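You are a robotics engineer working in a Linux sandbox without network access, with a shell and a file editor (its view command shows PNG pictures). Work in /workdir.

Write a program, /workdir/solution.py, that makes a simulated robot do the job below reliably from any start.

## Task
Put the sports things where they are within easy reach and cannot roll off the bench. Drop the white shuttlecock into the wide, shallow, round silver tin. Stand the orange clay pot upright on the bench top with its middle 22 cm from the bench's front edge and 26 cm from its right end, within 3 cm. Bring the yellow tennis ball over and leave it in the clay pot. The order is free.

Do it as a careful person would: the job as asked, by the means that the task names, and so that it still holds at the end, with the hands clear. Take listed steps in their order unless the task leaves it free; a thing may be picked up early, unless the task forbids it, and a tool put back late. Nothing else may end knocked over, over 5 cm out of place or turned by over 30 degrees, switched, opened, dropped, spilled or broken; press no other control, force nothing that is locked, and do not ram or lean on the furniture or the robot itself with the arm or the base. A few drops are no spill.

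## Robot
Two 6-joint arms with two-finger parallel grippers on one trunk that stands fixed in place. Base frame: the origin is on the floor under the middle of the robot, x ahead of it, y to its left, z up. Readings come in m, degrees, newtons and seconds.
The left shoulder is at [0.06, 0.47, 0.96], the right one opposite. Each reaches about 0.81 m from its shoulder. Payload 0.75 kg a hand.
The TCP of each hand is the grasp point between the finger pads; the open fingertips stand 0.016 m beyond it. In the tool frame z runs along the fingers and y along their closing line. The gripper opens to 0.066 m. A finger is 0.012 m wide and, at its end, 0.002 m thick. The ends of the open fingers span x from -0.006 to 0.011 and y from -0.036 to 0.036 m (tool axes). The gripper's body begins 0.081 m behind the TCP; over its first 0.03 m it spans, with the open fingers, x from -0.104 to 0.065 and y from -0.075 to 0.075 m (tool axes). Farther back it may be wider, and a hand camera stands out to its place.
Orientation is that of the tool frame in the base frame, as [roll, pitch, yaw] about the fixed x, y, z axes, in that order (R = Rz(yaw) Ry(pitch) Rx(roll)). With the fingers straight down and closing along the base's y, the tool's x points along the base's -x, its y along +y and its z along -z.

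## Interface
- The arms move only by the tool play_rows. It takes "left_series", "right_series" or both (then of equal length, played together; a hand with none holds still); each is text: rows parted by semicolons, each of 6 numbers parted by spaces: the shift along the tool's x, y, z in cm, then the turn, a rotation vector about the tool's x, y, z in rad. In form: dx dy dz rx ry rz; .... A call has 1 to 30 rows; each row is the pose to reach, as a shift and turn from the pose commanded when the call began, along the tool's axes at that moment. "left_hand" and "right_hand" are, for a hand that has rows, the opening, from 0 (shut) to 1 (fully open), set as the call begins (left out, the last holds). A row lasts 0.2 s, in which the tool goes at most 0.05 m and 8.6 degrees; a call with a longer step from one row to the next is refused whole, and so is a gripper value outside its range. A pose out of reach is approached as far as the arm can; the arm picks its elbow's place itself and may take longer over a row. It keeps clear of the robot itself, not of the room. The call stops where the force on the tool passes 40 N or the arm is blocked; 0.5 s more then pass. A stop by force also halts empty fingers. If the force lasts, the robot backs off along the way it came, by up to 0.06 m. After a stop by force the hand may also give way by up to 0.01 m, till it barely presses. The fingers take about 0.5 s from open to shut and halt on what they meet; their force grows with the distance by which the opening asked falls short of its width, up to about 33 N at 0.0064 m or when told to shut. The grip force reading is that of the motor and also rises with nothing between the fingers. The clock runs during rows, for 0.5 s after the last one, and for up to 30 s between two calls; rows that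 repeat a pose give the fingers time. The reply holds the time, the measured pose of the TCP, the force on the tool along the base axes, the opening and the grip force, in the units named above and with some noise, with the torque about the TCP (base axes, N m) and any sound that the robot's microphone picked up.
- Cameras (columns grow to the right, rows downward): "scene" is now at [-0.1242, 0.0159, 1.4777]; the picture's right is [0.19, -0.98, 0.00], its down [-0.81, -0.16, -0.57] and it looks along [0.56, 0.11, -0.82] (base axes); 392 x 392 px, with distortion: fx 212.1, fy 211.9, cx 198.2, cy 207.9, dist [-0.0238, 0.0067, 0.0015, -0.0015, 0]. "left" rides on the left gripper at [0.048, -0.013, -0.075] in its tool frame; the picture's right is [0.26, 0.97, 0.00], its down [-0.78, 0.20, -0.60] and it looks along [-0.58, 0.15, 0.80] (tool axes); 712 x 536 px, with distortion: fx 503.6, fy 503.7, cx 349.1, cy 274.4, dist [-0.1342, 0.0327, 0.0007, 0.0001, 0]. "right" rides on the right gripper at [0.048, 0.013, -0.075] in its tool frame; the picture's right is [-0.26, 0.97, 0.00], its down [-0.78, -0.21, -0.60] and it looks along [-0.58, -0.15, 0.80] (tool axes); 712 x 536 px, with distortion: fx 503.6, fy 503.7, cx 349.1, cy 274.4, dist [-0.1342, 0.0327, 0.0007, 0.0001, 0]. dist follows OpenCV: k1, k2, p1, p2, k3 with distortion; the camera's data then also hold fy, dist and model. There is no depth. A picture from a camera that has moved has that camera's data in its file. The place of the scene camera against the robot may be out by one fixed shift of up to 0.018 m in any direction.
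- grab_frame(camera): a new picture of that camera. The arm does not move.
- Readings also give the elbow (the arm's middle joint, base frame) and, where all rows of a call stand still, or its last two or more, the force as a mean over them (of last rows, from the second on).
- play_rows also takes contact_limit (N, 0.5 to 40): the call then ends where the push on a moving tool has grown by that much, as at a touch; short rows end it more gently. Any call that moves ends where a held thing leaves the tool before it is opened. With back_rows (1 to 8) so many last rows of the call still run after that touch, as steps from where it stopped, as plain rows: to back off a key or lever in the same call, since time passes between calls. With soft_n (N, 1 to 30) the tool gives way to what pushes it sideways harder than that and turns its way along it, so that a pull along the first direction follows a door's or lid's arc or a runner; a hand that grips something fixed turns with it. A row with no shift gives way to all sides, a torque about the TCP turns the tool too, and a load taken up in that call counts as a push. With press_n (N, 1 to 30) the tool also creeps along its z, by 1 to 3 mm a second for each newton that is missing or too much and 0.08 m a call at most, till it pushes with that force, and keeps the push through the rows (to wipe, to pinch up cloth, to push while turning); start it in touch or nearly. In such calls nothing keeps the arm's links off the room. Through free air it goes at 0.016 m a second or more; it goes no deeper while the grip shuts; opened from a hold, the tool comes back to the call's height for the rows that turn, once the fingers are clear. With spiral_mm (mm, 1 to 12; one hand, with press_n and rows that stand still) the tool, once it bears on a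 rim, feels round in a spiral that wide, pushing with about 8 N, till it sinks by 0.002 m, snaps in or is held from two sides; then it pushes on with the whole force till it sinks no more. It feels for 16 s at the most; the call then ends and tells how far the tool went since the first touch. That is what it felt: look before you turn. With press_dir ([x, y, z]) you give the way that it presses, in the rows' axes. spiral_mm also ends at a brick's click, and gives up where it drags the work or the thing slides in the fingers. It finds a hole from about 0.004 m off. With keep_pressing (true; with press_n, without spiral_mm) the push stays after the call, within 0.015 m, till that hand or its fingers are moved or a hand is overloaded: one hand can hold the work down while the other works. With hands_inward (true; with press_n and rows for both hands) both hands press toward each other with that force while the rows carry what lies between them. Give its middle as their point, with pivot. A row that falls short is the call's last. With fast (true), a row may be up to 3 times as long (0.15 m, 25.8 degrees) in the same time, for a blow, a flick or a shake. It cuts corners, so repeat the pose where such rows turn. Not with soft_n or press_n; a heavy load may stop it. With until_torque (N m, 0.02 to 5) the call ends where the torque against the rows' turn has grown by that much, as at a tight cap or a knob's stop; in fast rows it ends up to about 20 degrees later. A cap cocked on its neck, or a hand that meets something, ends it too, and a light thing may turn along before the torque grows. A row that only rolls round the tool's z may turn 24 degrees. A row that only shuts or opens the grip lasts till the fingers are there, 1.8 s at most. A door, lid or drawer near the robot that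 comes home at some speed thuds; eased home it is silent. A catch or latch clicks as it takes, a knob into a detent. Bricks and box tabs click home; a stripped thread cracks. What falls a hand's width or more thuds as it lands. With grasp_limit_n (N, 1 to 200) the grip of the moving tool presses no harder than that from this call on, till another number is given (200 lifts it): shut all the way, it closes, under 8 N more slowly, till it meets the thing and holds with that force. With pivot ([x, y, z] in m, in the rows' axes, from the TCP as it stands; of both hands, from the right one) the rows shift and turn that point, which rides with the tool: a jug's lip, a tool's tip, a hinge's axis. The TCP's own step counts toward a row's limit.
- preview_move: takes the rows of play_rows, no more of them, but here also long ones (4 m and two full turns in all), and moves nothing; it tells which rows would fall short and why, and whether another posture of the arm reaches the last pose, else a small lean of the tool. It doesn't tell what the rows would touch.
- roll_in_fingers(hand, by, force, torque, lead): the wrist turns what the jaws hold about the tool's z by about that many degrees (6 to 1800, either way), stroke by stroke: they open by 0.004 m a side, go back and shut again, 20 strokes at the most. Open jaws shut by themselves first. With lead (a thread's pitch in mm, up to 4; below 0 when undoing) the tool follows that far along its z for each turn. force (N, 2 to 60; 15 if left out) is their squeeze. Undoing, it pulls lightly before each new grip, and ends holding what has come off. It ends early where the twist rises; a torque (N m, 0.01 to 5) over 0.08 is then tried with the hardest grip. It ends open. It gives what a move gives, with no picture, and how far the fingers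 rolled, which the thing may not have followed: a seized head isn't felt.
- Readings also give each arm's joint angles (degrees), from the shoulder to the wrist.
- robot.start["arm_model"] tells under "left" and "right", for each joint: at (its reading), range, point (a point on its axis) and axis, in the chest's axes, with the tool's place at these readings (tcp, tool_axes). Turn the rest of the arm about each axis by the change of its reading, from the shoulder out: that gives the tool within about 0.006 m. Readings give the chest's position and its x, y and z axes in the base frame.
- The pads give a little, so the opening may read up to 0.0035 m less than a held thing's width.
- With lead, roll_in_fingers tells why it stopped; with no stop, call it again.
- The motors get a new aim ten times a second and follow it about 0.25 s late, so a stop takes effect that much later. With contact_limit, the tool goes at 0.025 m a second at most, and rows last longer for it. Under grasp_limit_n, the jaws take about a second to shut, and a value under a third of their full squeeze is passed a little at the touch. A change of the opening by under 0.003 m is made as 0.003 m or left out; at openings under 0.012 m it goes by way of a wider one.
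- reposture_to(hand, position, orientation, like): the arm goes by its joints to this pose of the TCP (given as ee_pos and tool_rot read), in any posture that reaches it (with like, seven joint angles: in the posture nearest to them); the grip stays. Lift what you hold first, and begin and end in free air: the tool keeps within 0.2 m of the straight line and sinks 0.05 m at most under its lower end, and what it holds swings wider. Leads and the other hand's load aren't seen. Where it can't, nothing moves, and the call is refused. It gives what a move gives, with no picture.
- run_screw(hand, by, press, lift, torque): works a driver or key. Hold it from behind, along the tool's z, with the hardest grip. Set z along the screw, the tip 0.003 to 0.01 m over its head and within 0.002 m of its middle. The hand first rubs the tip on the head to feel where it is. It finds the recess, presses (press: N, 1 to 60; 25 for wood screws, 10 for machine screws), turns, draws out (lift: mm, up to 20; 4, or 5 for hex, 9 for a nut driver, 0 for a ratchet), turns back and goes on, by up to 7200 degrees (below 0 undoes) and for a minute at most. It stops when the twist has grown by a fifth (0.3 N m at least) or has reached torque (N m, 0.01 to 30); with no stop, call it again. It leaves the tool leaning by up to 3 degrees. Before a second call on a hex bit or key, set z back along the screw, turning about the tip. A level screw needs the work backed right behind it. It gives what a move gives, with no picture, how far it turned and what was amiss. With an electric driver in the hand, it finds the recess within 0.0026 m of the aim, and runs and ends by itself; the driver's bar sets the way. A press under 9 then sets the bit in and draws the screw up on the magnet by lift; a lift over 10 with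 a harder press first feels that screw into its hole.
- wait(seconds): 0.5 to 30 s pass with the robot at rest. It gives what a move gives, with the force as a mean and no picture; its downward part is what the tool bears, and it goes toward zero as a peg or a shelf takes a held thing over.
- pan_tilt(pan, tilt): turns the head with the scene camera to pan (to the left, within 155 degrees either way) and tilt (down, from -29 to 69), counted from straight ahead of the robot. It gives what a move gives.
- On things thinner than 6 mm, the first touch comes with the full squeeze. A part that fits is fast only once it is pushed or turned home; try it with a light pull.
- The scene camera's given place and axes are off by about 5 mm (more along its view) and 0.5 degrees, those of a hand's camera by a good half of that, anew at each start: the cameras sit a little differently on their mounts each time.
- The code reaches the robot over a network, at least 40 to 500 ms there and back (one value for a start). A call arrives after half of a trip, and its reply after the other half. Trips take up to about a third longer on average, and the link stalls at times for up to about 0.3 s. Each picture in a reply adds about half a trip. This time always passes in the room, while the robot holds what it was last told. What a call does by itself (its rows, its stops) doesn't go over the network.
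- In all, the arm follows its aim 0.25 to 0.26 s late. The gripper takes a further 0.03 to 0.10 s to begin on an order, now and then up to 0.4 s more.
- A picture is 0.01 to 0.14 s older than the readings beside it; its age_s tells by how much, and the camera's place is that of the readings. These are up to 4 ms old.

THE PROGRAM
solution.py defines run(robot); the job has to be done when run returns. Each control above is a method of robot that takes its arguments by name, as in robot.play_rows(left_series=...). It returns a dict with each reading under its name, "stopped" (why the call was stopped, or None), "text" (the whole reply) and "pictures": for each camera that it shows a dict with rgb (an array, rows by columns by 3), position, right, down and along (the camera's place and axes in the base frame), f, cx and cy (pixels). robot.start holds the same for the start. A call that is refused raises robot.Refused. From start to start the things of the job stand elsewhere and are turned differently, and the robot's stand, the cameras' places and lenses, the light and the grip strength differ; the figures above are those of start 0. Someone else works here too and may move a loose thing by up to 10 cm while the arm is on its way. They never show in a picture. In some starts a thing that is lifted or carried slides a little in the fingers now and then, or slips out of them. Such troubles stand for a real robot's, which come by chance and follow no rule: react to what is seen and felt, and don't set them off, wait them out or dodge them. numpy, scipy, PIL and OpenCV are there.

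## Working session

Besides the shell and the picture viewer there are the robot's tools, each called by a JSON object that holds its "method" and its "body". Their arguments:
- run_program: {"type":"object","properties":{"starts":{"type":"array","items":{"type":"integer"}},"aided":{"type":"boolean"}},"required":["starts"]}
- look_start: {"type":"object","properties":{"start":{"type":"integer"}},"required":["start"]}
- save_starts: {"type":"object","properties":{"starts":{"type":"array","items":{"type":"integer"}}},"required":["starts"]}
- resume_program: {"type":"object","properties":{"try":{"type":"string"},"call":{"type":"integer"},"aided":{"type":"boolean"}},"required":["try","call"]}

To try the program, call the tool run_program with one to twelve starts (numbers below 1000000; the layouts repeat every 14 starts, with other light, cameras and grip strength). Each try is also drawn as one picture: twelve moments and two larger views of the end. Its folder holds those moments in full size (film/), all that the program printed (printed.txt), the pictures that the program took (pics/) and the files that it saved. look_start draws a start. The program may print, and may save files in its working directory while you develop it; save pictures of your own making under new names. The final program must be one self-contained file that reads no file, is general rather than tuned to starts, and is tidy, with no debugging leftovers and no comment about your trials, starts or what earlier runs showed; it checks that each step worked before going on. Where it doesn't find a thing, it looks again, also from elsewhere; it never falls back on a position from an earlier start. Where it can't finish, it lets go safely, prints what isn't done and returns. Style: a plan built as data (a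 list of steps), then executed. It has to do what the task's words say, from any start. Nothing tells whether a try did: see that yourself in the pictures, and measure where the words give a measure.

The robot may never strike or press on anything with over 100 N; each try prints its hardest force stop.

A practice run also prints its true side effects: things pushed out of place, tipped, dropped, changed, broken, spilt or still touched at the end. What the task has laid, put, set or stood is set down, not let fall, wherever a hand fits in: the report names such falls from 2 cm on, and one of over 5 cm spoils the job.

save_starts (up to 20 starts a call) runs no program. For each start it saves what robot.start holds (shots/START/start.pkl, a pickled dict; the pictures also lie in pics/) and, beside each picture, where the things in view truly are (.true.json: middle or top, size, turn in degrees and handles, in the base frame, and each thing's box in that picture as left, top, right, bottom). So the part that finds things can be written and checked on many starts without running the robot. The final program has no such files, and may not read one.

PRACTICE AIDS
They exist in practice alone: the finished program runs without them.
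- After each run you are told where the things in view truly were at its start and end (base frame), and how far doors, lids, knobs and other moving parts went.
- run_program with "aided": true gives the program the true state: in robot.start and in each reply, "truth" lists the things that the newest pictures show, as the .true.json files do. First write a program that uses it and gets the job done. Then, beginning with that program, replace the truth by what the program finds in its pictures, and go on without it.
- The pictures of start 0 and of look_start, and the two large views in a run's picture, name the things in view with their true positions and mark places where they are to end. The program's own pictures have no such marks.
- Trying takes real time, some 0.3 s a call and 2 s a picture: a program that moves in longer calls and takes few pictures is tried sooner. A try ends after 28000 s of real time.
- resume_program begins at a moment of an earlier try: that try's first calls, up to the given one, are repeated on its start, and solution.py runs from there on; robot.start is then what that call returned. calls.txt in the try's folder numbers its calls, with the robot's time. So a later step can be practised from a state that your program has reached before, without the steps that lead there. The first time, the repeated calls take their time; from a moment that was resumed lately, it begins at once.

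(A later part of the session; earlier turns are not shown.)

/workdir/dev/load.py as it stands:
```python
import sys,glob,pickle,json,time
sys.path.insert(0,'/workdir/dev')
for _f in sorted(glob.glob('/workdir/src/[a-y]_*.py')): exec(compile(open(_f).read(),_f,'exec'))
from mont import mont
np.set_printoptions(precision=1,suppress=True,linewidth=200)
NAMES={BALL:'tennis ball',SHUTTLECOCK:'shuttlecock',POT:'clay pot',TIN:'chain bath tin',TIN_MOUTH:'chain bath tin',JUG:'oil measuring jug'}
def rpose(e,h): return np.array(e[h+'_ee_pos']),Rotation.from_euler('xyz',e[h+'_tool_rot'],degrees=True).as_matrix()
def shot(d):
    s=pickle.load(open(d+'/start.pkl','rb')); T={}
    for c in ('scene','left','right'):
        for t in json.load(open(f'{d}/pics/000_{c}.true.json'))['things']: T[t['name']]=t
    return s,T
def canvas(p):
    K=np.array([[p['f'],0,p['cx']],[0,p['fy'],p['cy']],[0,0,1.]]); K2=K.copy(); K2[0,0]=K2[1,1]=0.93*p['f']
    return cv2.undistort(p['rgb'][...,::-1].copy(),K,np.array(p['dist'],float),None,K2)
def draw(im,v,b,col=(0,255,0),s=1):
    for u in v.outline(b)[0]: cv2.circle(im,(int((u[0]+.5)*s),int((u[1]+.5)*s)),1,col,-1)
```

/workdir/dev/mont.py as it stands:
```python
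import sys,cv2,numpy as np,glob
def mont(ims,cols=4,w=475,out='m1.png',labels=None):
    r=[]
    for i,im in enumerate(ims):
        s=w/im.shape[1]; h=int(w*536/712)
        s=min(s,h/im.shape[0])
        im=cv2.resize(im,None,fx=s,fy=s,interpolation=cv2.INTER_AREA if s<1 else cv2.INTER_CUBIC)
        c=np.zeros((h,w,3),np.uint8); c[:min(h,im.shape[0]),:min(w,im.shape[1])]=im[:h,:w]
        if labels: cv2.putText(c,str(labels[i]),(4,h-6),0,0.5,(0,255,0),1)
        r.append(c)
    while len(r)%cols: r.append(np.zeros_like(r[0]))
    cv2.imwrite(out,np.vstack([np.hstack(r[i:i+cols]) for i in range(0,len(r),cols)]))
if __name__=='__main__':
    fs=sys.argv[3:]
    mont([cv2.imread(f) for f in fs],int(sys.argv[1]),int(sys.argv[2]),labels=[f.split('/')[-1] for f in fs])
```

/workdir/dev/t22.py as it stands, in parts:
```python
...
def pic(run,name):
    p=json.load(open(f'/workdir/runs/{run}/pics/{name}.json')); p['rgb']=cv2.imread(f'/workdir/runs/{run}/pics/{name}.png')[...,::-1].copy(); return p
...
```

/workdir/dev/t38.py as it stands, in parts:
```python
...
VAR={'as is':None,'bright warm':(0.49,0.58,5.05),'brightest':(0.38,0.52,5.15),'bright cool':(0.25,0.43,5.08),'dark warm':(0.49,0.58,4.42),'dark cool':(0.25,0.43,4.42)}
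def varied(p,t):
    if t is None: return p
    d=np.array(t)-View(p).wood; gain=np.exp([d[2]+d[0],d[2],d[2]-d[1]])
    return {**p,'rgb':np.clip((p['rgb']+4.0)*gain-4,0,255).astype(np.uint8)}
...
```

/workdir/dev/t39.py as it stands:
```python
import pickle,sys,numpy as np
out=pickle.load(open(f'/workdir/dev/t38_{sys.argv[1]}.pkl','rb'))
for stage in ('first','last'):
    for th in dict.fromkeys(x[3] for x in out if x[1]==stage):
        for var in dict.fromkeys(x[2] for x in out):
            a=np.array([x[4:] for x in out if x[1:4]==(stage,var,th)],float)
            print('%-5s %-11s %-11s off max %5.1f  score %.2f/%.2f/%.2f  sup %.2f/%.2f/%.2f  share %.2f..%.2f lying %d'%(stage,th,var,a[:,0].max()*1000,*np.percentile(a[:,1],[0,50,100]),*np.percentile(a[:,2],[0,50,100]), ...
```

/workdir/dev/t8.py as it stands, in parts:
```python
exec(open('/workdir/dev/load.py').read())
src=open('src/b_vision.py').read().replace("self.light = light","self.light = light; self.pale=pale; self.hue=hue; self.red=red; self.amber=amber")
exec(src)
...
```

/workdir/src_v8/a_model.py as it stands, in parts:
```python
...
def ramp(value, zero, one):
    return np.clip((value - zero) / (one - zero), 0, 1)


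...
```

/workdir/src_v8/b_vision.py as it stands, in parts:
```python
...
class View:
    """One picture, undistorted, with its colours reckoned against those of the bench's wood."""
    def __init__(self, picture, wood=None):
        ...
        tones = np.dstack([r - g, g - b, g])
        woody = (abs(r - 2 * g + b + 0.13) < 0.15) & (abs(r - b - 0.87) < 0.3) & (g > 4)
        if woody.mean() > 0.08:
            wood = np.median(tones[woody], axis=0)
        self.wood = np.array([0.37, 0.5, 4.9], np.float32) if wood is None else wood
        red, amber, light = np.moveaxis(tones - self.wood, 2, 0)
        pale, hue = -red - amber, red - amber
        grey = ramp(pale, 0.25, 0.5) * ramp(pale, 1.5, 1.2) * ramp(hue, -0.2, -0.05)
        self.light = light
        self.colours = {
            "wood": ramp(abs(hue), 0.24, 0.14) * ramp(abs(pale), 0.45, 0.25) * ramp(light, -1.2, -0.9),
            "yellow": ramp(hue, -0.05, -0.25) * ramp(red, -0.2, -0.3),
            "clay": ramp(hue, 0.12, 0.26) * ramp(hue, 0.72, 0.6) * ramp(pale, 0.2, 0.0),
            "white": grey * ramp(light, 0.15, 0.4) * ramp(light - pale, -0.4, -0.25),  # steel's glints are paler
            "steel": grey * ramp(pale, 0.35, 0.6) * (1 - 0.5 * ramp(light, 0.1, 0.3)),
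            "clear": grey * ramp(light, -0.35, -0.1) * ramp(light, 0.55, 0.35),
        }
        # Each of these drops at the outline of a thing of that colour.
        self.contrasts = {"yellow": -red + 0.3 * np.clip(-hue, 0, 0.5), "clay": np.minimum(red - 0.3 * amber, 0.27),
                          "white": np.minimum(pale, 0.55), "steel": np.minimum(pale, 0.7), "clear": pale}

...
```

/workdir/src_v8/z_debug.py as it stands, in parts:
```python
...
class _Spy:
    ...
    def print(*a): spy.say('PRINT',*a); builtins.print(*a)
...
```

```bash
cd /workdir && cat dev/t22.py | head -40 && cat build.sh && ls runs | tail -15 && ls runs/030_*7003*/pics | head -40 && nproc && python3 dev/t39.py old
```

```text
exec(open('/workdir/dev/load.py').read())
def pic(run,name):
    p=json.load(open(f'/workdir/runs/{run}/pics/{name}.json')); p['rgb']=cv2.imread(f'/workdir/runs/{run}/pics/{name}.png')[...,::-1].copy(); return p
if __name__=='__main__':
    run='014_start3005'
    B=find_bench(View(pic(run,'005_scene'))); print('mark',B.point(.22,.26)*1000)
    ims=[]
    for n in ('084','120','145','148','151','153','172','174','176','211'):
        p=pic(run,n+'_scene'); v=View(p); im=cv2.resize(canvas(p),None,fx=6,fy=6,interpolation=cv2.INTER_CUBIC)
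        g,s=search(v,POT,B.point(.28,.55),.65,B.holds); m=fit_at_rest(v,g,g.foot,0,0)
        print(n,'score %.2f'%s,g.foot*1000,m.body.foot*1000,m.body.upright,'sup %.2f view %.2f'%(m.support,m.in_view),shows_inside(v,BALL,m.body), [bool(sight(v,t,B)) for t in (TIN,JUG,POT)])
        draw(im,v,m.body,s=6); c=(v.project(on_bench(B.point(.22,.26),0.06)[None])[0]*6).astype(int)
        ims.append(im[c[1]-220:c[1]+160,c[0]-250:c[0]+250])
    mont(ims,5,380,out='/workdir/m1.png')
#!/bin/bash
cd /workdir
if [ "$1" = final ]; then cat src/[a-y]_*.py > solution.py; else cat src/[a-z]_*.py > solution.py; fi
python3 -m py_compile solution.py && rm -rf __pycache__
029_start6001
030_start7000
030_start7001
030_start7002
030_start7003
030_start7004
030_start7005
030_start7006
030_start7007
030_start7008
030_start7009
030_start7010
030_start7011
031_start7006
032_start7006
000_left.json
000_left.png
000_right.json
000_right.png
000_scene.json
000_scene.png
005_scene.json
005_scene.png
007_scene.json
007_scene.png
009_scene.json
009_scene.png
012_right.json
012_right.png
016_left.json
016_left.png
020_left.json
020_left.png
024_scene.json
024_scene.png
026_scene.json
026_scene.png
028_scene.json
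028_scene.png
031_right.json
031_right.png
035_left.json
035_left.png
039_left.json
039_left.png
043_scene.json
043_scene.png
045_scene.json
045_scene.png
047_scene.json
047_scene.png
050_right.json
050_right.png
054_left.json
054_left.png
2
first bench       as is       off max   0.0  score 0.00/0.00/0.00  sup 0.00/0.00/0.00  share 0.00..0.00 lying 24
first bench       bright warm off max 9000.0  score 0.00/0.00/0.00  sup 0.00/0.00/0.00  share 0.00..0.00 lying 24
first bench       brightest   off max 9000.0  score 0.00/0.00/0.00  sup 0.00/0.00/0.00  share 0.00..0.00 lying 24
first bench       bright cool off max   6.7  score 0.00/0.00/0.00  sup 0.00/0.00/0.00  share 0.00..0.00 lying 24
first bench       dark warm   off max   1.3  score 0.00/0.00/0.00  sup 0.00/0.00/0.00  share 0.00..0.00 lying 24
first bench       dark cool   off max   0.8  score 0.00/0.00/0.00  sup 0.00/0.00/0.00  share 0.00..0.00 lying 24
first tin         as is       off max   0.0  score 0.71/0.77/0.88  sup 0.81/0.86/1.00  share -1.00..-1.00 lying 0
first tin         bright warm off max   1.5  score 0.49/0.77/0.87  sup 0.81/0.88/1.00  share -1.00..-1.00 lying 0
first tin         brightest   off max   1.0  score 0.64/0.73/0.81  sup 0.80/0.85/1.00  share -1.00..-1.00 lying 0
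first tin         bright cool off max   0.9  score 0.70/0.76/0.87  sup 0.80/0.85/1.00  share -1.00..-1.00 lying 0
first tin         dark warm   off max   0.6  score 0.73/0.79/0.89  sup 0.81/0.86/1.00  share -1.00..-1.00 lying 0
first tin         dark cool   off max   0.6  score 0.72/0.78/0.89  sup 0.80/0.85/1.00  share -1.00..-1.00 lying 0
first clay pot    as is       off max   0.0  score 0.65/0.68/0.70  sup 0.99/1.00/1.00  share -1.00..-1.00 lying 0
first clay pot    bright warm off max   5.0  score 0.62/0.66/0.68  sup 0.97/1.00/1.00  share -1.00..-1.00 lying 0
first clay pot    brightest   off max   5.2  score 0.61/0.66/0.68  sup 0.99/1.00/1.00  share -1.00..-1.00 lying 0
first clay pot    bright cool off max   0.4  score 0.65/0.68/0.70  sup 0.99/1.00/1.00  share -1.00..-1.00 lying 0
first clay pot    dark warm   off max   0.7  score 0.65/0.68/0.69  sup 0.99/1.00/1.00  share -1.00..-1.00 lying 0
first clay pot    dark cool   off max   0.6  score 0.65/0.68/0.69  sup 0.99/1.00/1.00  share -1.00..-1.00 lying 0
first jug         as is       off max   0.0  score 0.55/0.59/0.62  sup 0.94/1.00/1.00  share -1.00..-1.00 lying 0
first jug         bright warm off max 217.2  score 0.34/0.56/0.60  sup 0.64/0.92/0.98  share -1.00..-1.00 lying 0
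first jug         brightest   off max   3.2  score 0.46/0.55/0.62  sup 0.85/0.92/0.98  share -1.00..-1.00 lying 0
first jug         bright cool off max   1.2  score 0.55/0.60/0.63  sup 0.93/1.00/1.00  share -1.00..-1.00 lying 0
first jug         dark warm   off max   1.1  score 0.52/0.56/0.60  sup 0.94/1.00/1.00  share -1.00..-1.00 lying 0
first jug         dark cool   off max   1.2  score 0.56/0.59/0.62  sup 0.94/1.00/1.00  share -1.00..-1.00 lying 0
first shuttlecock as is       off max   0.0  score 0.38/0.77/0.78  sup 0.89/1.00/1.00  share 0.00..0.03 lying 0
first shuttlecock bright warm off max 526.3  score 0.14/0.31/0.76  sup 0.00/0.70/1.00  share -1.00..0.15 lying 21
first shuttlecock brightest   off max 499.9  score 0.30/0.39/0.49  sup 0.00/0.59/0.67  share 0.00..0.05 lying 19
first shuttlecock bright cool off max   1.6  score 0.74/0.77/0.78  sup 0.94/1.00/1.00  share 0.00..0.06 lying 0
first shuttlecock dark warm   off max   1.3  score 0.29/0.75/0.77  sup 0.90/1.00/1.00  share 0.00..0.01 lying 0
first shuttlecock dark cool   off max   0.5  score 0.39/0.76/0.78  sup 0.90/1.00/1.00  share 0.00..0.02 lying 0
first tennis ball as is       off max   0.0  score 0.73/0.76/0.79  sup 0.99/1.00/1.00  share 0.00..0.00 lying 0
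first tennis ball bright warm off max   2.8  score 0.68/0.77/0.78  sup 0.98/1.00/1.00  share 0.00..0.00 lying 0
first tennis ball brightest   off max   1.5  score 0.67/0.75/0.77  sup 0.95/1.00/1.00  share 0.00..0.00 lying 0
first tennis ball bright cool off max   2.2  score 0.46/0.48/0.78  sup 0.76/1.00/1.00  share 0.00..0.00 lying 0
first tennis ball dark warm   off max   0.3  score 0.72/0.76/0.78  sup 0.99/1.00/1.00  share 0.00..0.00 lying 0
first tennis ball dark cool   off max   0.4  score 0.73/0.77/0.79  sup 0.99/1.00/1.00  share 0.00..0.00 lying 0
last  tin         as is       off max   0.0  score 0.60/0.67/0.79  sup 0.80/0.86/1.00  share -1.00..-1.00 lying 0
last  tin         bright warm off max   0.6  score 0.59/0.67/0.77  sup 0.81/0.88/1.00  share -1.00..-1.00 lying 0
last  tin         brightest   off max   1.0  score 0.58/0.65/0.76  sup 0.80/0.85/1.00  share -1.00..-1.00 lying 0
last  tin         bright cool off max   1.0  score 0.60/0.66/0.78  sup 0.79/0.86/1.00  share -1.00..-1.00 lying 0
last  tin         dark warm   off max   0.4  score 0.61/0.68/0.80  sup 0.81/0.87/1.00  share -1.00..-1.00 lying 0
last  tin         dark cool   off max   0.5  score 0.61/0.67/0.80  sup 0.80/0.86/1.00  share -1.00..-1.00 lying 0
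last  clay pot    as is       off max   0.0  score 0.41/0.43/0.46  sup 0.98/1.00/1.00  share -1.00..-1.00 lying 0
last  clay pot    bright warm off max   2.5  score 0.39/0.41/0.44  sup 0.97/1.00/1.00  share -1.00..-1.00 lying 0
last  clay pot    brightest   off max   2.4  score 0.39/0.41/0.43  sup 0.97/1.00/1.00  share -1.00..-1.00 lying 0
last  clay pot    bright cool off max   0.9  score 0.41/0.43/0.46  sup 0.97/1.00/1.00  share -1.00..-1.00 lying 0
last  clay pot    dark warm   off max   0.4  score 0.41/0.43/0.46  sup 0.99/1.00/1.00  share -1.00..-1.00 lying 0
last  clay pot    dark cool   off max   0.3  score 0.41/0.43/0.45  sup 0.99/1.00/1.00  share -1.00..-1.00 lying 0
last  jug         as is       off max   0.0  score 0.56/0.58/0.62  sup 0.94/1.00/1.00  share -1.00..-1.00 lying 0
last  jug         bright warm off max   2.9  score 0.52/0.55/0.60  sup 0.86/0.93/0.98  share -1.00..-1.00 lying 0
last  jug         brightest   off max   2.6  score 0.48/0.56/0.60  sup 0.86/0.92/0.98  share -1.00..-1.00 lying 0
last  jug         bright cool off max   0.6  score 0.55/0.60/0.62  sup 0.94/1.00/1.00  share -1.00..-1.00 lying 0
last  jug         dark warm   off max   0.6  score 0.53/0.56/0.61  sup 0.94/1.00/1.00  share -1.00..-1.00 lying 0
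last  jug         dark cool   off max   0.5  score 0.56/0.59/0.63  sup 0.94/1.00/1.00  share -1.00..-1.00 lying 0
last  shuttlecock as is       off max   0.0  score 0.29/0.33/0.36  sup 0.00/0.56/0.70  share 0.24..0.36 lying 11
last  shuttlecock bright warm off max 393.0  score 0.13/0.29/0.36  sup 0.59/0.72/0.83  share 0.02..0.08 lying 23
last  shuttlecock brightest   off max 507.6  score 0.29/0.37/0.47  sup 0.00/0.61/0.74  share 0.05..0.18 lying 18
last  shuttlecock bright cool off max 375.5  score 0.32/0.34/0.37  sup 0.00/0.55/0.71  share 0.25..0.36 lying 13
last  shuttlecock dark warm   off max 378.6  score 0.22/0.29/0.36  sup 0.00/0.00/0.65  share 0.20..0.32 lying 4
last  shuttlecock dark cool   off max 395.8  score 0.30/0.33/0.35  sup 0.00/0.00/0.71  share 0.22..0.34 lying 6
last  tennis ball as is       off max   0.0  score 0.00/0.08/0.33  sup 0.00/0.90/1.00  share 0.13..0.18 lying 0
last  tennis ball bright warm off max 1051.1  score 0.58/0.59/0.61  sup 0.60/0.70/0.80  share 0.17..0.22 lying 0
last  tennis ball brightest   off max 1051.9  score 0.58/0.59/0.61  sup 0.64/0.69/0.78  share 0.18..0.22 lying 0
last  tennis ball bright cool off max 1048.7  score 0.02/0.28/0.38  sup 0.70/0.75/0.95  share 0.09..0.15 lying 0
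last  tennis ball dark warm   off max   2.7  score 0.00/0.08/0.33  sup 0.00/0.90/0.99  share 0.12..0.17 lying 0
last  tennis ball dark cool   off max   2.8  score 0.00/0.08/0.33  sup 0.00/0.90/1.00  share 0.13..0.18 lying 0
```

```bash
cd /workdir && cat src/c_hand.py
```

```text
# -------------------------------------------------------------------------------------- moving

SHOULDERS = {"left": np.array([0.06, 0.47, 0.96]), "right": np.array([0.06, -0.47, 0.96])}
PARKED = {"left": np.array([0.22, 0.55, 1.15]), "right": np.array([0.22, -0.40, 1.15])}
UPPER_ARM, FOREARM, WRIST_TO_TCP = 0.306, 0.3, 0.2
CAMERA = np.array([0.048, 0.0, -0.075])
FULL_OPENING = 0.066
MOST_ROWS = 30
FREE, CARRYING, CREEPING = 0.035, 0.018, 0.006  # the longest step of a row
FRICTION, TOUCH = 6.0, 7.0  # newtons that a sinking hand reads in free air, and more when it bears on something
BUMP = 0.8  # newton metres; an empty hand that reads more has met something


@dataclass
class Pose:
    position: np.ndarray
    rotation: np.ndarray

    @property
    def pointing(self):
        return self.rotation[:, 2]

    @property
    def sideways(self):
        return self.rotation[:, 1]

    @property
    def forward(self):
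        return np.cross(self.sideways, UP)

    def shifted(self, shift):
        return Pose(self.position + shift, self.rotation)

    def toward(self, other, share):
        twist = Rotation.from_matrix(other.rotation @ self.rotation.T).as_rotvec(degrees=True)
        return Pose(self.position + share * (other.position - self.position), turn(share * twist) @ self.rotation)

    def points(self, local):
        return self.position + local @ self.rotation.T

    def carry(self, held):
        """A body given in the tool's axes, in those of the base."""
        return held.moved(self.position, self.rotation)

    def take(self, body):
        """A body given in the base's axes, in those of the tool."""
        return body.moved(-self.position).moved(0, self.rotation.T)


def aimed(yaw, tilt):
    """The tool's rotation with a level closing line and the fingers leaning by tilt toward yaw."""
    return turn([0, 0, yaw]) @ turn([0, 180 - tilt, 0])


def finger(side, width, length=0.065):
    """Points on one wedge-shaped finger, in the tool's axes."""
    return PADS + [[across * (0.006 + 0.3 * back), side * (width / 2 + outer * (0.003 + 0.4 * back)), 0.016 - back]
                   for back in np.linspace(0, length, 4) for across in (-1, 1) for outer in (0, 1)]


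GRIPPER_BODY = np.array(
    [*product((-0.03, 0.03), np.linspace(-0.08, 0.08, 5), (-0.065, -0.1)),
     *product((0.065,), (-0.03, 0.0, 0.03), (-0.065, -0.11)),
     *product((-0.07, -0.11), (-0.03, 0.03), (-0.081, -0.15)),
     *product((-0.045, 0.045), (-0.045, 0.045), (-0.15, -0.2, -0.24))])


def hand_points(width):
    return np.vstack([finger(-1, width), finger(1, width), GRIPPER_BODY])


def clearance(points, obstacles):
    """The least distance of the points from the obstacles."""
    return min((body.distance(points.reshape(-1, 3)).min() for body in obstacles), default=np.inf)


def crowding(room):
    """The cost of passing at that distance from something."""
    return np.inf if room < 0.002 else 6 * ramp(room, 0.035, 0.0) ** 2


@dataclass
class Cabinets:
    """The wall cabinets that overhang the bench: a point on their lower front edge, and the way to the wall."""

    edge: np.ndarray
    back: np.ndarray

    def crowding(self, points):
        """The cost of passing these points. It stays finite, as the head may see a far thing too far back."""
        gaps = self.edge - points
        room = np.maximum(gaps[:, :2] @ self.back, gaps[:, 2]).min()
        return 3 * max(1 - room / 0.035, 0) ** 2


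class Hand:
    """One arm with its gripper and camera."""

    def __init__(self, robot, side, readings):
        self.robot, self.side, self.readings = robot, side, readings
        self.held = None  # the body between the fingers, in the tool's axes
        self.lean = np.zeros(3)  # by how much upright things seem to lean to this hand's camera
        self.offsets = []  # of the camera from its given place, one for each picture that told
        self.reach = 0.592  # of the wrist; the straighter the arm, the more its friction reads as force
        self.level = 0.0  # by how much the bench top seems higher to this hand than it is
        self.wood = None
        self.cabinets = None  # known once the bench is found

    @property
    def pose(self):
        rotation = Rotation.from_euler("xyz", self.readings[f"{self.side}_tool_rot"], degrees=True)
        return Pose(np.array(self.readings[f"{self.side}_ee_pos"], float), rotation.as_matrix())

    @property
    def width(self):
        return self.readings[f"{self.side}_gripper_width"]

    @property
    def push(self):
        """The upward force on the tool, the joints' friction included."""
        return self.readings[f"{self.side}_ft_force"][2]

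    def heading(self, point):
        x, y = point[:2] - SHOULDERS[self.side][:2]
        return np.degrees(np.arctan2(y, x))

    def wrist(self, pose):
        """Where the wrist is in that pose, from the shoulder."""
        return pose.position - WRIST_TO_TCP * pose.pointing - SHOULDERS[self.side]

    def strain(self, pose):
        """The cost of a pose: none well within reach, infinite beyond it."""
        wrist = self.wrist(pose)
        span = norm(wrist)
        if not 0.16 < span < self.reach:
            return np.inf
        bend = np.arccos((span ** 2 + FOREARM ** 2 - UPPER_ARM ** 2) / (2 * span * FOREARM))
        rise = np.arcsin(wrist[2] / span) - bend
        forearm = np.r_[np.cos(rise) * unit(wrist[:2]), np.sin(rise)]
        if forearm @ pose.pointing < np.cos(np.radians(123)):
            return np.inf
        return 4 * ramp(span, self.reach - 0.055, self.reach) ** 2

    def play(self, rows, **options):
        series = ";".join(" ".join(f"{value:.4f}" for value in row) for row in rows)
        try:
            reply = self.robot.play_rows(**{f"{self.side}_series": series}, **options)
        except self.robot.Refused as refusal:
            raise Setback(f"a move was refused: {refusal}") from refusal
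        self.readings.update(reply)
        emptied = "left the tool" in (reply["stopped"] or "")
        if self.held and (emptied or not self.grips(self.held.thing)):
            thing, self.held = self.held.thing, None
            raise Setback(f"the {thing.name} slipped out of the fingers")
        if reply["stopped"] and not emptied:
            if norm(self.wrist(self.pose)) > self.reach - 0.05:
                self.reach = max(self.reach - 0.015, 0.545)
            raise Setback(f"the {self.side} hand was stopped: {reply['stopped']}")

    def step(self, goal, pace):
        """One straight, eased move from where the hand is read to be; tells whether its rows went all the way."""
        here = self.pose
        shift = here.rotation.T @ (goal.position - here.position)
        twist = Rotation.from_matrix(here.rotation.T @ goal.rotation).as_rotvec()
        needed = int(np.ceil(1.3 * max(norm(shift) / pace, norm(twist) / min(0.12, 5 * pace), 0.1)))
        count = min(needed, MOST_ROWS - 1)
        times = np.arange(1, count + 1) / count
        shares = np.r_[times - 0.3 * np.sin(2 * np.pi * times) / (2 * np.pi), 1] * count / needed
        self.play(shares[:, None] * np.r_[100 * shift, twist])
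        if not self.held and norm(self.readings[f"{self.side}_torque"]) > BUMP:
            raise Setback(f"something is in the {self.side} hand's way")
        return count == needed

    def move(self, goal, pace, within):
        """Moves to the pose, and makes up for what the soft joints fall short; within may be one for each tool axis."""
        for _ in range(4):
            if self.step(goal, pace) and norm((self.pose.position - goal.position) @ goal.rotation / within) < 1:
                return
        if norm(self.pose.position - goal.position) > max(0.02, 2 * np.max(within)):
            raise Setback(f"the {self.side} hand did not get where it was sent")

    def lower(self, goal):
        """Goes down to the pose in short steps, or until the hand bears on something."""
        pushes = []
        for _ in range(8):
            height = self.pose.position[2] - goal.position[2]
            if height < 0.002 or (pushes and pushes[-1] > max(pushes[0], FRICTION) + TOUCH):
                return
            self.step(goal.shifted(max(height - 0.012, 0) * UP), CREEPING)
            pushes.append(self.push)

    def set_fingers(self, width, squeeze=200):
        self.play(np.zeros((6, 6)), grasp_limit_n=squeeze, **{f"{self.side}_hand": min(width / FULL_OPENING, 1.0)})

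    def grips(self, thing):
        return thing.held_widths[0] < self.width < thing.held_widths[1]

    def cost(self, poses, obstacles, width, held=None):
        """How awkward it is to pass through these poses."""
        strain = max(self.strain(pose) for pose in poses)
        if strain == np.inf:
            return strain
        local = hand_points(width)
        if held:
            local = np.vstack([local, held.rings()[:, ::4].reshape(-1, 3)])
        points = np.vstack([pose.points(local) for pose in poses])
        over_bench = min(pose.points(GRIPPER_BODY)[:, 2].min() for pose in poses) - BENCH_HEIGHT
        overhang = self.cabinets.crowding(points) if self.cabinets else 0
        return strain + overhang + crowding(min(clearance(points, obstacles), over_bench))

    def travel(self, goal, obstacles, within=0.005):
        """Goes to the pose by the shortest way that keeps clear: straight, round or over what is there."""
        here = self.pose
        aside = unit(np.cross(goal.position - here.position, UP))
        top = max(here.position[2], goal.position[2])
        level = [[here.toward(goal, share).shifted(swing * aside)]
                 for share in (0.2, 0.5, 0.8) for swing in (-0.14, -0.09, -0.045, 0.045, 0.09, 0.14)]
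        over = [[end.shifted((top + lift - end.position[2]) * UP - back * end.forward)
                 for end, back in zip((here, goal), backs)]
                for lift in (0.0, 0.04, 0.08, 0.13) for backs in product((0.0, 0.05), repeat=2)]
        # What is carried up rises first, so that it also clears a vessel that has been moved into its way.
        routes = over if self.held and top > here.position[2] + 0.04 else [[], *level, *over]

        def price(route):
            corners = [here, *route, goal]
            poses = [a.toward(b, share) for a, b in zip(corners, corners[1:]) for share in np.arange(1, 9) / 8]
            steps = np.diff([corner.position for corner in corners], axis=0)
            length = norm(steps * [1, 1, 3 if self.held else 1]).sum()
            blocked = 100 - 50 * max(corner.position[2] for corner in corners)  # if none is clear, go high
            return 10 * length + min(self.cost(poses, obstacles, self.width, self.held), blocked)

        for corner in [*min(routes, key=price), goal]:
            start = self.pose
            legs = round(norm(corner.position - start.position) / 0.06) if self.held else 1  # to keep the height
            for leg in range(1, legs):
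                self.step(start.toward(corner, leg / legs), CARRYING)
            self.move(corner, CARRYING if self.held else FREE, within if corner is goal else 0.012)

    def look(self):
        """A picture from the hand's camera, set right by the fingertips and by the lean seen last."""
        view = View(self.robot.grab_frame(camera=self.side)["pictures"][self.side], self.wood)
        self.wood, pose = view.wood, self.pose
        if not self.held and self.width > FULL_OPENING - 0.001:
            offset = camera_offset(view, pose.position, pose.rotation)
            self.offsets += [] if offset is None else [offset]
        if self.offsets:
            view.eye += pose.rotation @ np.median(self.offsets, axis=0)
        for side in (-1, 1):
            view.hide(pose.points(finger(side, self.width, 0.055)), margin=10)
        view.eye = pose.position + turn(-self.lean) @ (view.eye - pose.position)
        view.axes = view.axes @ turn(self.lean)
        return view

    def accept(self, matches):
        """The body of the best match, if that is a good one; its lean is noted for the next look."""
        match = max(matches, key=lambda match: match.good * match.support)
        if not match.good:
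            return None
        self.lean += match.lean
        return match.body

    def track(self, view, body):
        """The resting body as this hand's view shows it, or None if it is not about there."""
        return self.accept([fit(view, body, self.pose.position, 0.006, 2.5, reach) for reach in (0.008, 0.02)])

    def find(self, view, body):
        """Like track, for a thing that may have been moved or toppled."""
        found, score = search(view, body.thing, body.middle, 0.16)
        guesses = [body, body.moved((found.middle - body.middle) * [1, 1, 0])] if score > 0.3 else [body]
        return self.accept([fit_at_rest(view, guess, self.pose.position, 0.006, 2.5, 0.016) for guess in guesses])

    def check_hold(self):
        """Sees how the held thing now sits in the fingers; returns the view with that thing left out."""
        view, pose = self.look(), self.pose
        body = pose.carry(self.held)
        match = fit(view, body, pose.position, 0.006, 8, reach=0.012, slide=0.006)
        if match.good and match.support > 0.8:
            body = match.body.moved(0, turn(match.lean), pose.position)
            self.held = pose.take(body)
        view.hide(body.rings())
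        return view

    def hide_in(self, view, bias):
        """Leaves the hand, its forearm and what it holds out of a view from the head."""
        pose = self.pose
        ends = np.array([self.readings[f"{self.side}_elbow"], SHOULDERS[self.side] + self.wrist(pose)])
        parts = [pose.points(hand_points(self.width)), ends[:, None] + 0.05 * np.vstack([np.eye(3), -np.eye(3)])]
        for points in parts + ([pose.carry(self.held).rings()] if self.held else []):
            view.hide(points - bias, margin=2)
```

```bash
cd /workdir && cat dev/load.py | head -40 && cat > dev/t40.py <<'EOF'
exec(open('/workdir/dev/t38.py').read().split("def probe")[0])
ims=[]
for run in ('030_start7003','030_start7004'):
    sc=sorted(os.path.basename(f)[:-4] for f in glob.glob(f'/workdir/runs/{run}/pics/*scene.png'))
    p0=pic(run,sc[1]); print(run,View(p0).wood)
    for name in ('as is','bright warm','brightest'):
        p=varied(p0,VAR[name]); v=View(p); print(name,v.wood)
        ims.append(cv2.resize(p['rgb'][60:300,:,::-1],None,fx=2,fy=2,interpolation=cv2.INTER_CUBIC))
mont(ims,3,660,out='/workdir/m1.png')
EOF
python3 dev/t40.py
```

```text
import sys,glob,pickle,json,time
sys.path.insert(0,'/workdir/dev')
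for _f in sorted(glob.glob('/workdir/src/[a-y]_*.py')): exec(compile(open(_f).read(),_f,'exec'))
from mont import mont
np.set_printoptions(precision=1,suppress=True,linewidth=200)
NAMES={BALL:'tennis ball',SHUTTLECOCK:'shuttlecock',POT:'clay pot',TIN:'chain bath tin',TIN_MOUTH:'chain bath tin',JUG:'oil measuring jug'}
def rpose(e,h): return np.array(e[h+'_ee_pos']),Rotation.from_euler('xyz',e[h+'_tool_rot'],degrees=True).as_matrix()
def shot(d):
    s=pickle.load(open(d+'/start.pkl','rb')); T={}
    for c in ('scene','left','right'):
        for t in json.load(open(f'{d}/pics/000_{c}.true.json'))['things']: T[t['name']]=t
    return s,T
def canvas(p):
    K=np.array([[p['f'],0,p['cx']],[0,p['fy'],p['cy']],[0,0,1.]]); K2=K.copy(); K2[0,0]=K2[1,1]=0.93*p['f']
    return cv2.undistort(p['rgb'][...,::-1].copy(),K,np.array(p['dist'],float),None,K2)
def draw(im,v,b,col=(0,255,0),s=1):
    for u in v.outline(b)[0]: cv2.circle(im,(int((u[0]+.5)*s),int((u[1]+.5)*s)),1,col,-1)
030_start7003 [0.5 0.6 5. ]
as is [0.5 0.6 5. ]
bright warm [0.5 0.6 5. ]
brightest [0.4 0.5 5. ]
030_start7004 [0.4 0.5 4.7]
as is [0.4 0.5 4.7]
bright warm [0.4 0.5 4.9]
brightest [0.4 0.5 5. ]
```

View /workdir/m1.png

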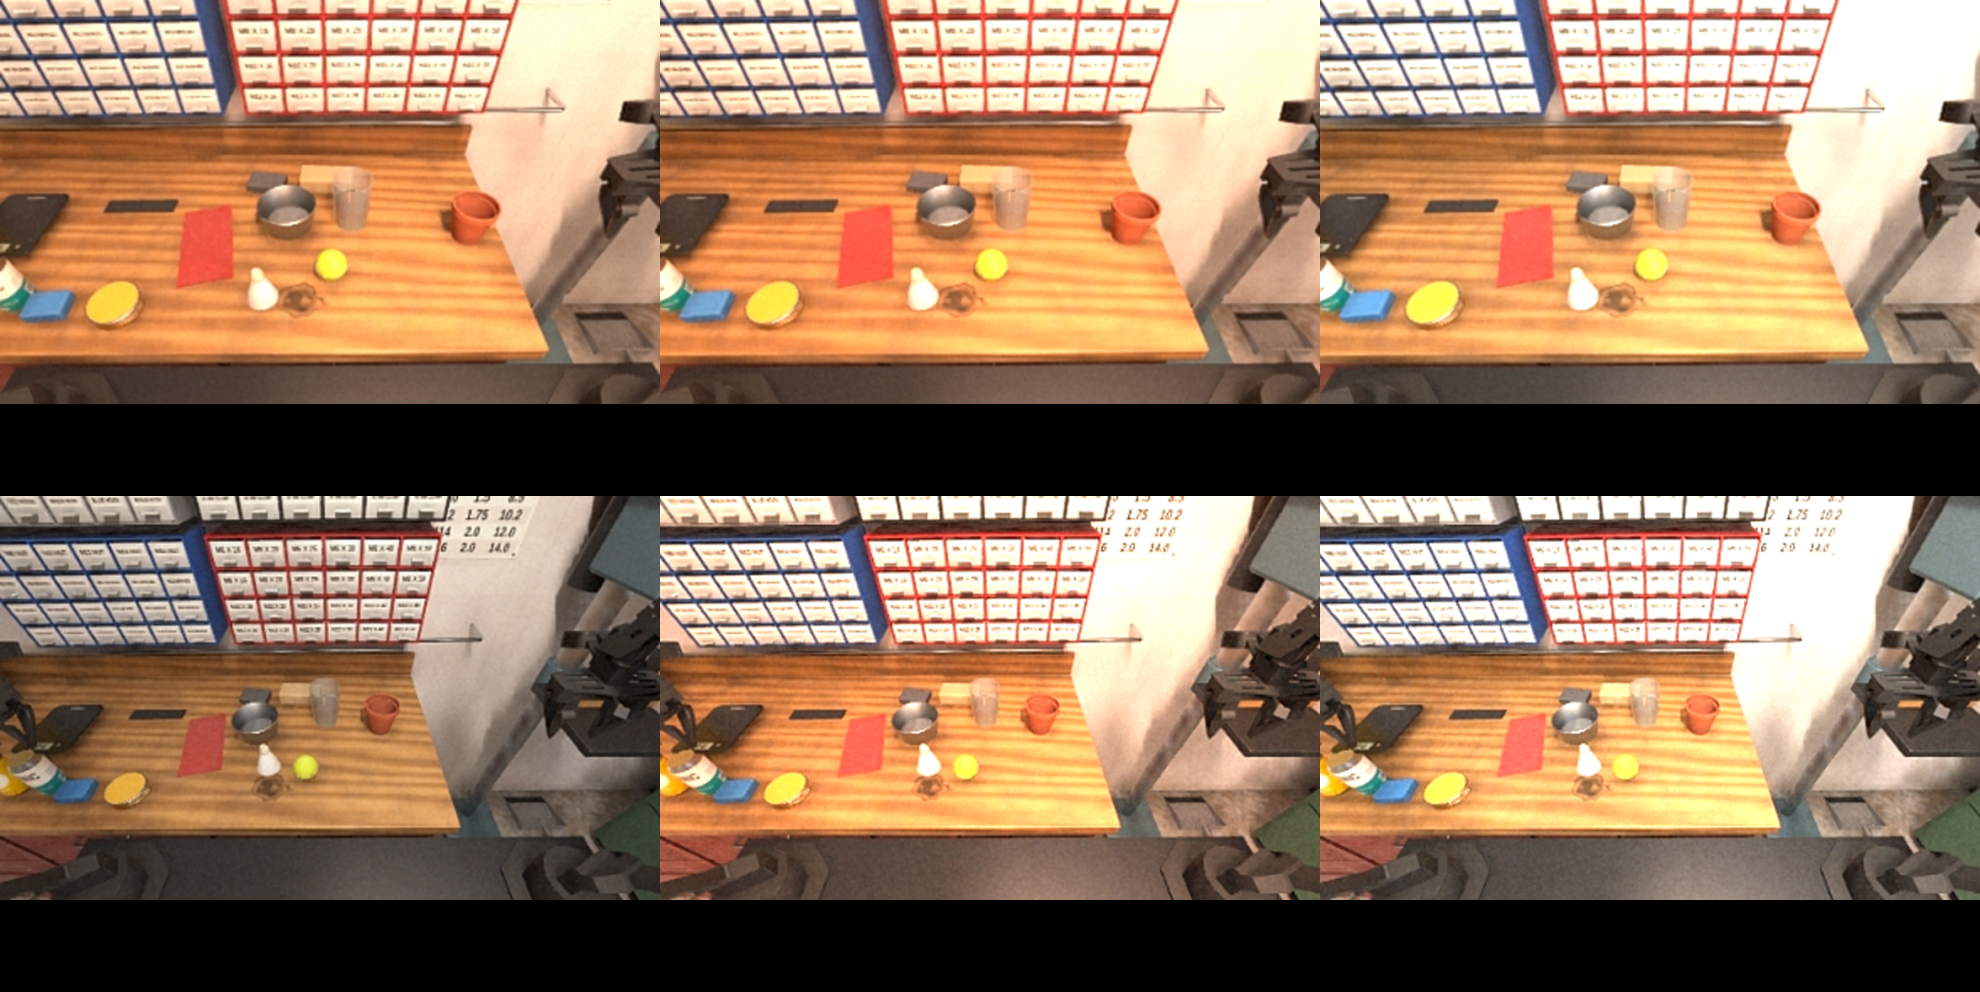

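```bash
cd /workdir && python3 - <<'EOF'
import re
p='src/b_vision.py'; s=open(p).read()
s=s.replace('''        self.light = light
        self.colours = {
            "wood": ramp(abs(hue), 0.24, 0.14) * ramp(abs(pale), 0.45, 0.25) * ramp(light, -1.2, -0.9),
''','''        burnt = ramp(np.exp(r), 240, 252)  # the red is too bright for the camera, which falsifies hue and paleness
        wooden = ramp(abs(hue), 0.24, 0.14) * ramp(abs(pale), 0.45, 0.25) * ramp(light, -1.2, -0.9)
        matt = ramp(light - pale, -0.4, -0.25)  # steel's glints are paler for their brightness
        self.light = light
        self.colours = {
            "wood": np.maximum(wooden, burnt * ramp(abs(amber), 0.22, 0.12)),
''')
s=s.replace('''            "white": grey * ramp(light, 0.15, 0.4) * ramp(light - pale, -0.4, -0.25),  # steel's glints are paler
''','''            "white": grey * ramp(light, 0.15, 0.4) * np.maximum(matt, burnt),
''')
open(p,'w').write(s)
EOF
diff src/b_vision.py src_v8/b_vision.py; time OMP_NUM_THREADS=1 OPENBLAS_NUM_THREADS=1 timeout 570 python3 dev/t38.py burnt && python3 dev/t39.py burnt
```

```text
30,32d29
<         burnt = ramp(np.exp(r), 240, 252)  # the red is too bright for the camera, which falsifies hue and paleness
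<         wooden = ramp(abs(hue), 0.24, 0.14) * ramp(abs(pale), 0.45, 0.25) * ramp(light, -1.2, -0.9)
<         matt = ramp(light - pale, -0.4, -0.25)  # steel's glints are paler for their brightness
35c32
<             "wood": np.maximum(wooden, burnt * ramp(abs(amber), 0.22, 0.12)),
---
>             "wood": ramp(abs(hue), 0.24, 0.14) * ramp(abs(pale), 0.45, 0.25) * ramp(light, -1.2, -0.9),
38c35
<             "white": grey * ramp(light, 0.15, 0.4) * np.maximum(matt, burnt),
---
>             "white": grey * ramp(light, 0.15, 0.4) * ramp(light - pale, -0.4, -0.25),  # steel's glints are paler
first bench       as is       off max   0.0  score 0.00/0.00/0.00  sup 0.00/0.00/0.00  share 0.00..0.00 lying 24
first bench       bright warm off max  16.1  score 0.00/0.00/0.00  sup 0.00/0.00/0.00  share 0.00..0.00 lying 24
first bench       brightest   off max   7.1  score 0.00/0.00/0.00  sup 0.00/0.00/0.00  share 0.00..0.00 lying 24
first bench       bright cool off max   6.7  score 0.00/0.00/0.00  sup 0.00/0.00/0.00  share 0.00..0.00 lying 24
first bench       dark warm   off max   1.3  score 0.00/0.00/0.00  sup 0.00/0.00/0.00  share 0.00..0.00 lying 24
first bench       dark cool   off max   0.8  score 0.00/0.00/0.00  sup 0.00/0.00/0.00  share 0.00..0.00 lying 24
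first tin         as is       off max   0.0  score 0.71/0.77/0.88  sup 0.81/0.86/1.00  share -1.00..-1.00 lying 0
first tin         bright warm off max   1.5  score 0.49/0.77/0.87  sup 0.81/0.88/1.00  share -1.00..-1.00 lying 0
first tin         brightest   off max   1.0  score 0.64/0.73/0.81  sup 0.80/0.85/1.00  share -1.00..-1.00 lying 0
first tin         bright cool off max   1.1  score 0.70/0.76/0.87  sup 0.80/0.85/1.00  share -1.00..-1.00 lying 0
first tin         dark warm   off max   0.6  score 0.73/0.79/0.89  sup 0.81/0.86/1.00  share -1.00..-1.00 lying 0
first tin         dark cool   off max   1.0  score 0.72/0.78/0.89  sup 0.80/0.85/1.00  share -1.00..-1.00 lying 0
first clay pot    as is       off max   0.0  score 0.65/0.68/0.70  sup 0.99/1.00/1.00  share -1.00..-1.00 lying 0
first clay pot    bright warm off max   5.0  score 0.62/0.66/0.68  sup 0.97/1.00/1.00  share -1.00..-1.00 lying 0
first clay pot    brightest   off max   5.2  score 0.61/0.66/0.68  sup 0.99/1.00/1.00  share -1.00..-1.00 lying 0
first clay pot    bright cool off max   0.4  score 0.65/0.68/0.70  sup 0.99/1.00/1.00  share -1.00..-1.00 lying 0
first clay pot    dark warm   off max   0.7  score 0.65/0.68/0.69  sup 0.99/1.00/1.00  share -1.00..-1.00 lying 0
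first clay pot    dark cool   off max   0.6  score 0.65/0.68/0.69  sup 0.99/1.00/1.00  share -1.00..-1.00 lying 0
first jug         as is       off max   0.0  score 0.55/0.59/0.62  sup 0.94/1.00/1.00  share -1.00..-1.00 lying 0
first jug         bright warm off max 217.2  score 0.34/0.56/0.60  sup 0.64/0.92/0.98  share -1.00..-1.00 lying 0
first jug         brightest   off max   3.2  score 0.46/0.55/0.62  sup 0.85/0.92/0.98  share -1.00..-1.00 lying 0
first jug         bright cool off max   1.2  score 0.55/0.60/0.63  sup 0.94/1.00/1.00  share -1.00..-1.00 lying 0
first jug         dark warm   off max   1.1  score 0.52/0.56/0.60  sup 0.94/1.00/1.00  share -1.00..-1.00 lying 0
first jug         dark cool   off max   1.2  score 0.56/0.59/0.62  sup 0.94/1.00/1.00  share -1.00..-1.00 lying 0
first shuttlecock as is       off max   0.0  score 0.63/0.77/0.78  sup 0.89/1.00/1.00  share 0.00..0.03 lying 0
first shuttlecock bright warm off max   2.7  score 0.66/0.73/0.77  sup 0.88/1.00/1.00  share -1.00..0.15 lying 0
first shuttlecock brightest   off max   3.3  score 0.67/0.77/0.79  sup 0.88/1.00/1.00  share 0.02..0.11 lying 0
first shuttlecock bright cool off max   1.6  score 0.74/0.77/0.78  sup 0.94/1.00/1.00  share 0.00..0.06 lying 0
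first shuttlecock dark warm   off max   1.3  score 0.29/0.75/0.77  sup 0.90/1.00/1.00  share 0.00..0.01 lying 0
first shuttlecock dark cool   off max   0.5  score 0.40/0.76/0.78  sup 0.90/1.00/1.00  share 0.00..0.02 lying 0
first tennis ball as is       off max   0.0  score 0.73/0.76/0.79  sup 0.99/1.00/1.00  share 0.00..0.00 lying 0
first tennis ball bright warm off max   2.8  score 0.68/0.77/0.78  sup 0.98/1.00/1.00  share 0.00..0.00 lying 0
first tennis ball brightest   off max   1.5  score 0.67/0.75/0.77  sup 0.95/1.00/1.00  share 0.00..0.00 lying 0
first tennis ball bright cool off max   2.2  score 0.46/0.48/0.78  sup 0.76/1.00/1.00  share 0.00..0.00 lying 0
first tennis ball dark warm   off max   0.3  score 0.72/0.76/0.78  sup 0.99/1.00/1.00  share 0.00..0.00 lying 0
first tennis ball dark cool   off max   0.4  score 0.73/0.77/0.79  sup 0.99/1.00/1.00  share 0.00..0.00 lying 0
last  tin         as is       off max   0.0  score 0.60/0.67/0.79  sup 0.80/0.86/1.00  share -1.00..-1.00 lying 0
last  tin         bright warm off max   0.6  score 0.59/0.67/0.77  sup 0.81/0.88/1.00  share -1.00..-1.00 lying 0
last  tin         brightest   off max   1.0  score 0.58/0.65/0.76  sup 0.80/0.85/1.00  share -1.00..-1.00 lying 0
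last  tin         bright cool off max   1.0  score 0.60/0.66/0.78  sup 0.79/0.86/1.00  share -1.00..-1.00 lying 0
last  tin         dark warm   off max   0.4  score 0.61/0.68/0.80  sup 0.81/0.87/1.00  share -1.00..-1.00 lying 0
last  tin         dark cool   off max   0.5  score 0.61/0.67/0.80  sup 0.80/0.86/1.00  share -1.00..-1.00 lying 0
last  clay pot    as is       off max   0.0  score 0.41/0.43/0.46  sup 0.98/1.00/1.00  share -1.00..-1.00 lying 0
last  clay pot    bright warm off max   2.5  score 0.39/0.41/0.44  sup 0.97/1.00/1.00  share -1.00..-1.00 lying 0
last  clay pot    brightest   off max   2.4  score 0.39/0.41/0.43  sup 0.97/1.00/1.00  share -1.00..-1.00 lying 0
last  clay pot    bright cool off max   0.9  score 0.41/0.43/0.46  sup 0.97/1.00/1.00  share -1.00..-1.00 lying 0
last  clay pot    dark warm   off max   0.4  score 0.41/0.43/0.46  sup 0.99/1.00/1.00  share -1.00..-1.00 lying 0
last  clay pot    dark cool   off max   0.3  score 0.41/0.43/0.45  sup 0.99/1.00/1.00  share -1.00..-1.00 lying 0
last  jug         as is       off max   0.0  score 0.56/0.58/0.62  sup 0.94/1.00/1.00  share -1.00..-1.00 lying 0
last  jug         bright warm off max   2.9  score 0.52/0.55/0.60  sup 0.86/0.93/0.98  share -1.00..-1.00 lying 0
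last  jug         brightest   off max   2.6  score 0.48/0.56/0.60  sup 0.86/0.92/0.98  share -1.00..-1.00 lying 0
last  jug         bright cool off max   0.6  score 0.55/0.60/0.62  sup 0.94/1.00/1.00  share -1.00..-1.00 lying 0
last  jug         dark warm   off max   0.6  score 0.53/0.56/0.61  sup 0.94/1.00/1.00  share -1.00..-1.00 lying 0
last  jug         dark cool   off max   0.5  score 0.56/0.59/0.63  sup 0.94/1.00/1.00  share -1.00..-1.00 lying 0
last  shuttlecock as is       off max   0.0  score 0.29/0.33/0.36  sup 0.00/0.56/0.70  share 0.24..0.36 lying 11
last  shuttlecock bright warm off max 507.5  score 0.30/0.34/0.39  sup 0.00/0.58/0.86  share 0.26..0.40 lying 13
last  shuttlecock brightest   off max 510.9  score 0.32/0.39/0.47  sup 0.00/0.00/0.72  share 0.29..0.40 lying 11
last  shuttlecock bright cool off max 375.5  score 0.32/0.34/0.37  sup 0.00/0.55/0.71  share 0.25..0.36 lying 13
last  shuttlecock dark warm   off max 378.6  score 0.22/0.29/0.36  sup 0.00/0.00/0.65  share 0.20..0.32 lying 4
last  shuttlecock dark cool   off max 395.8  score 0.30/0.33/0.35  sup 0.00/0.00/0.71  share 0.22..0.34 lying 6
last  tennis ball as is       off max   0.0  score 0.00/0.08/0.33  sup 0.00/0.90/1.00  share 0.13..0.18 lying 0
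last  tennis ball bright warm off max 1051.1  score 0.58/0.59/0.61  sup 0.60/0.70/0.80  share 0.17..0.22 lying 0
last  tennis ball brightest   off max 1051.9  score 0.58/0.59/0.61  sup 0.64/0.69/0.78  share 0.18..0.22 lying 0
last  tennis ball bright cool off max 1048.7  score 0.02/0.28/0.38  sup 0.70/0.75/0.95  share 0.09..0.15 lying 0
last  tennis ball dark warm   off max   2.7  score 0.00/0.08/0.33  sup 0.00/0.90/0.99  share 0.12..0.17 lying 0
last  tennis ball dark cool   off max   2.8  score 0.00/0.08/0.33  sup 0.00/0.90/1.00  share 0.13..0.18 lying 0
real	5m6.314s
user	9m47.459s
sys	0m1.977s
```

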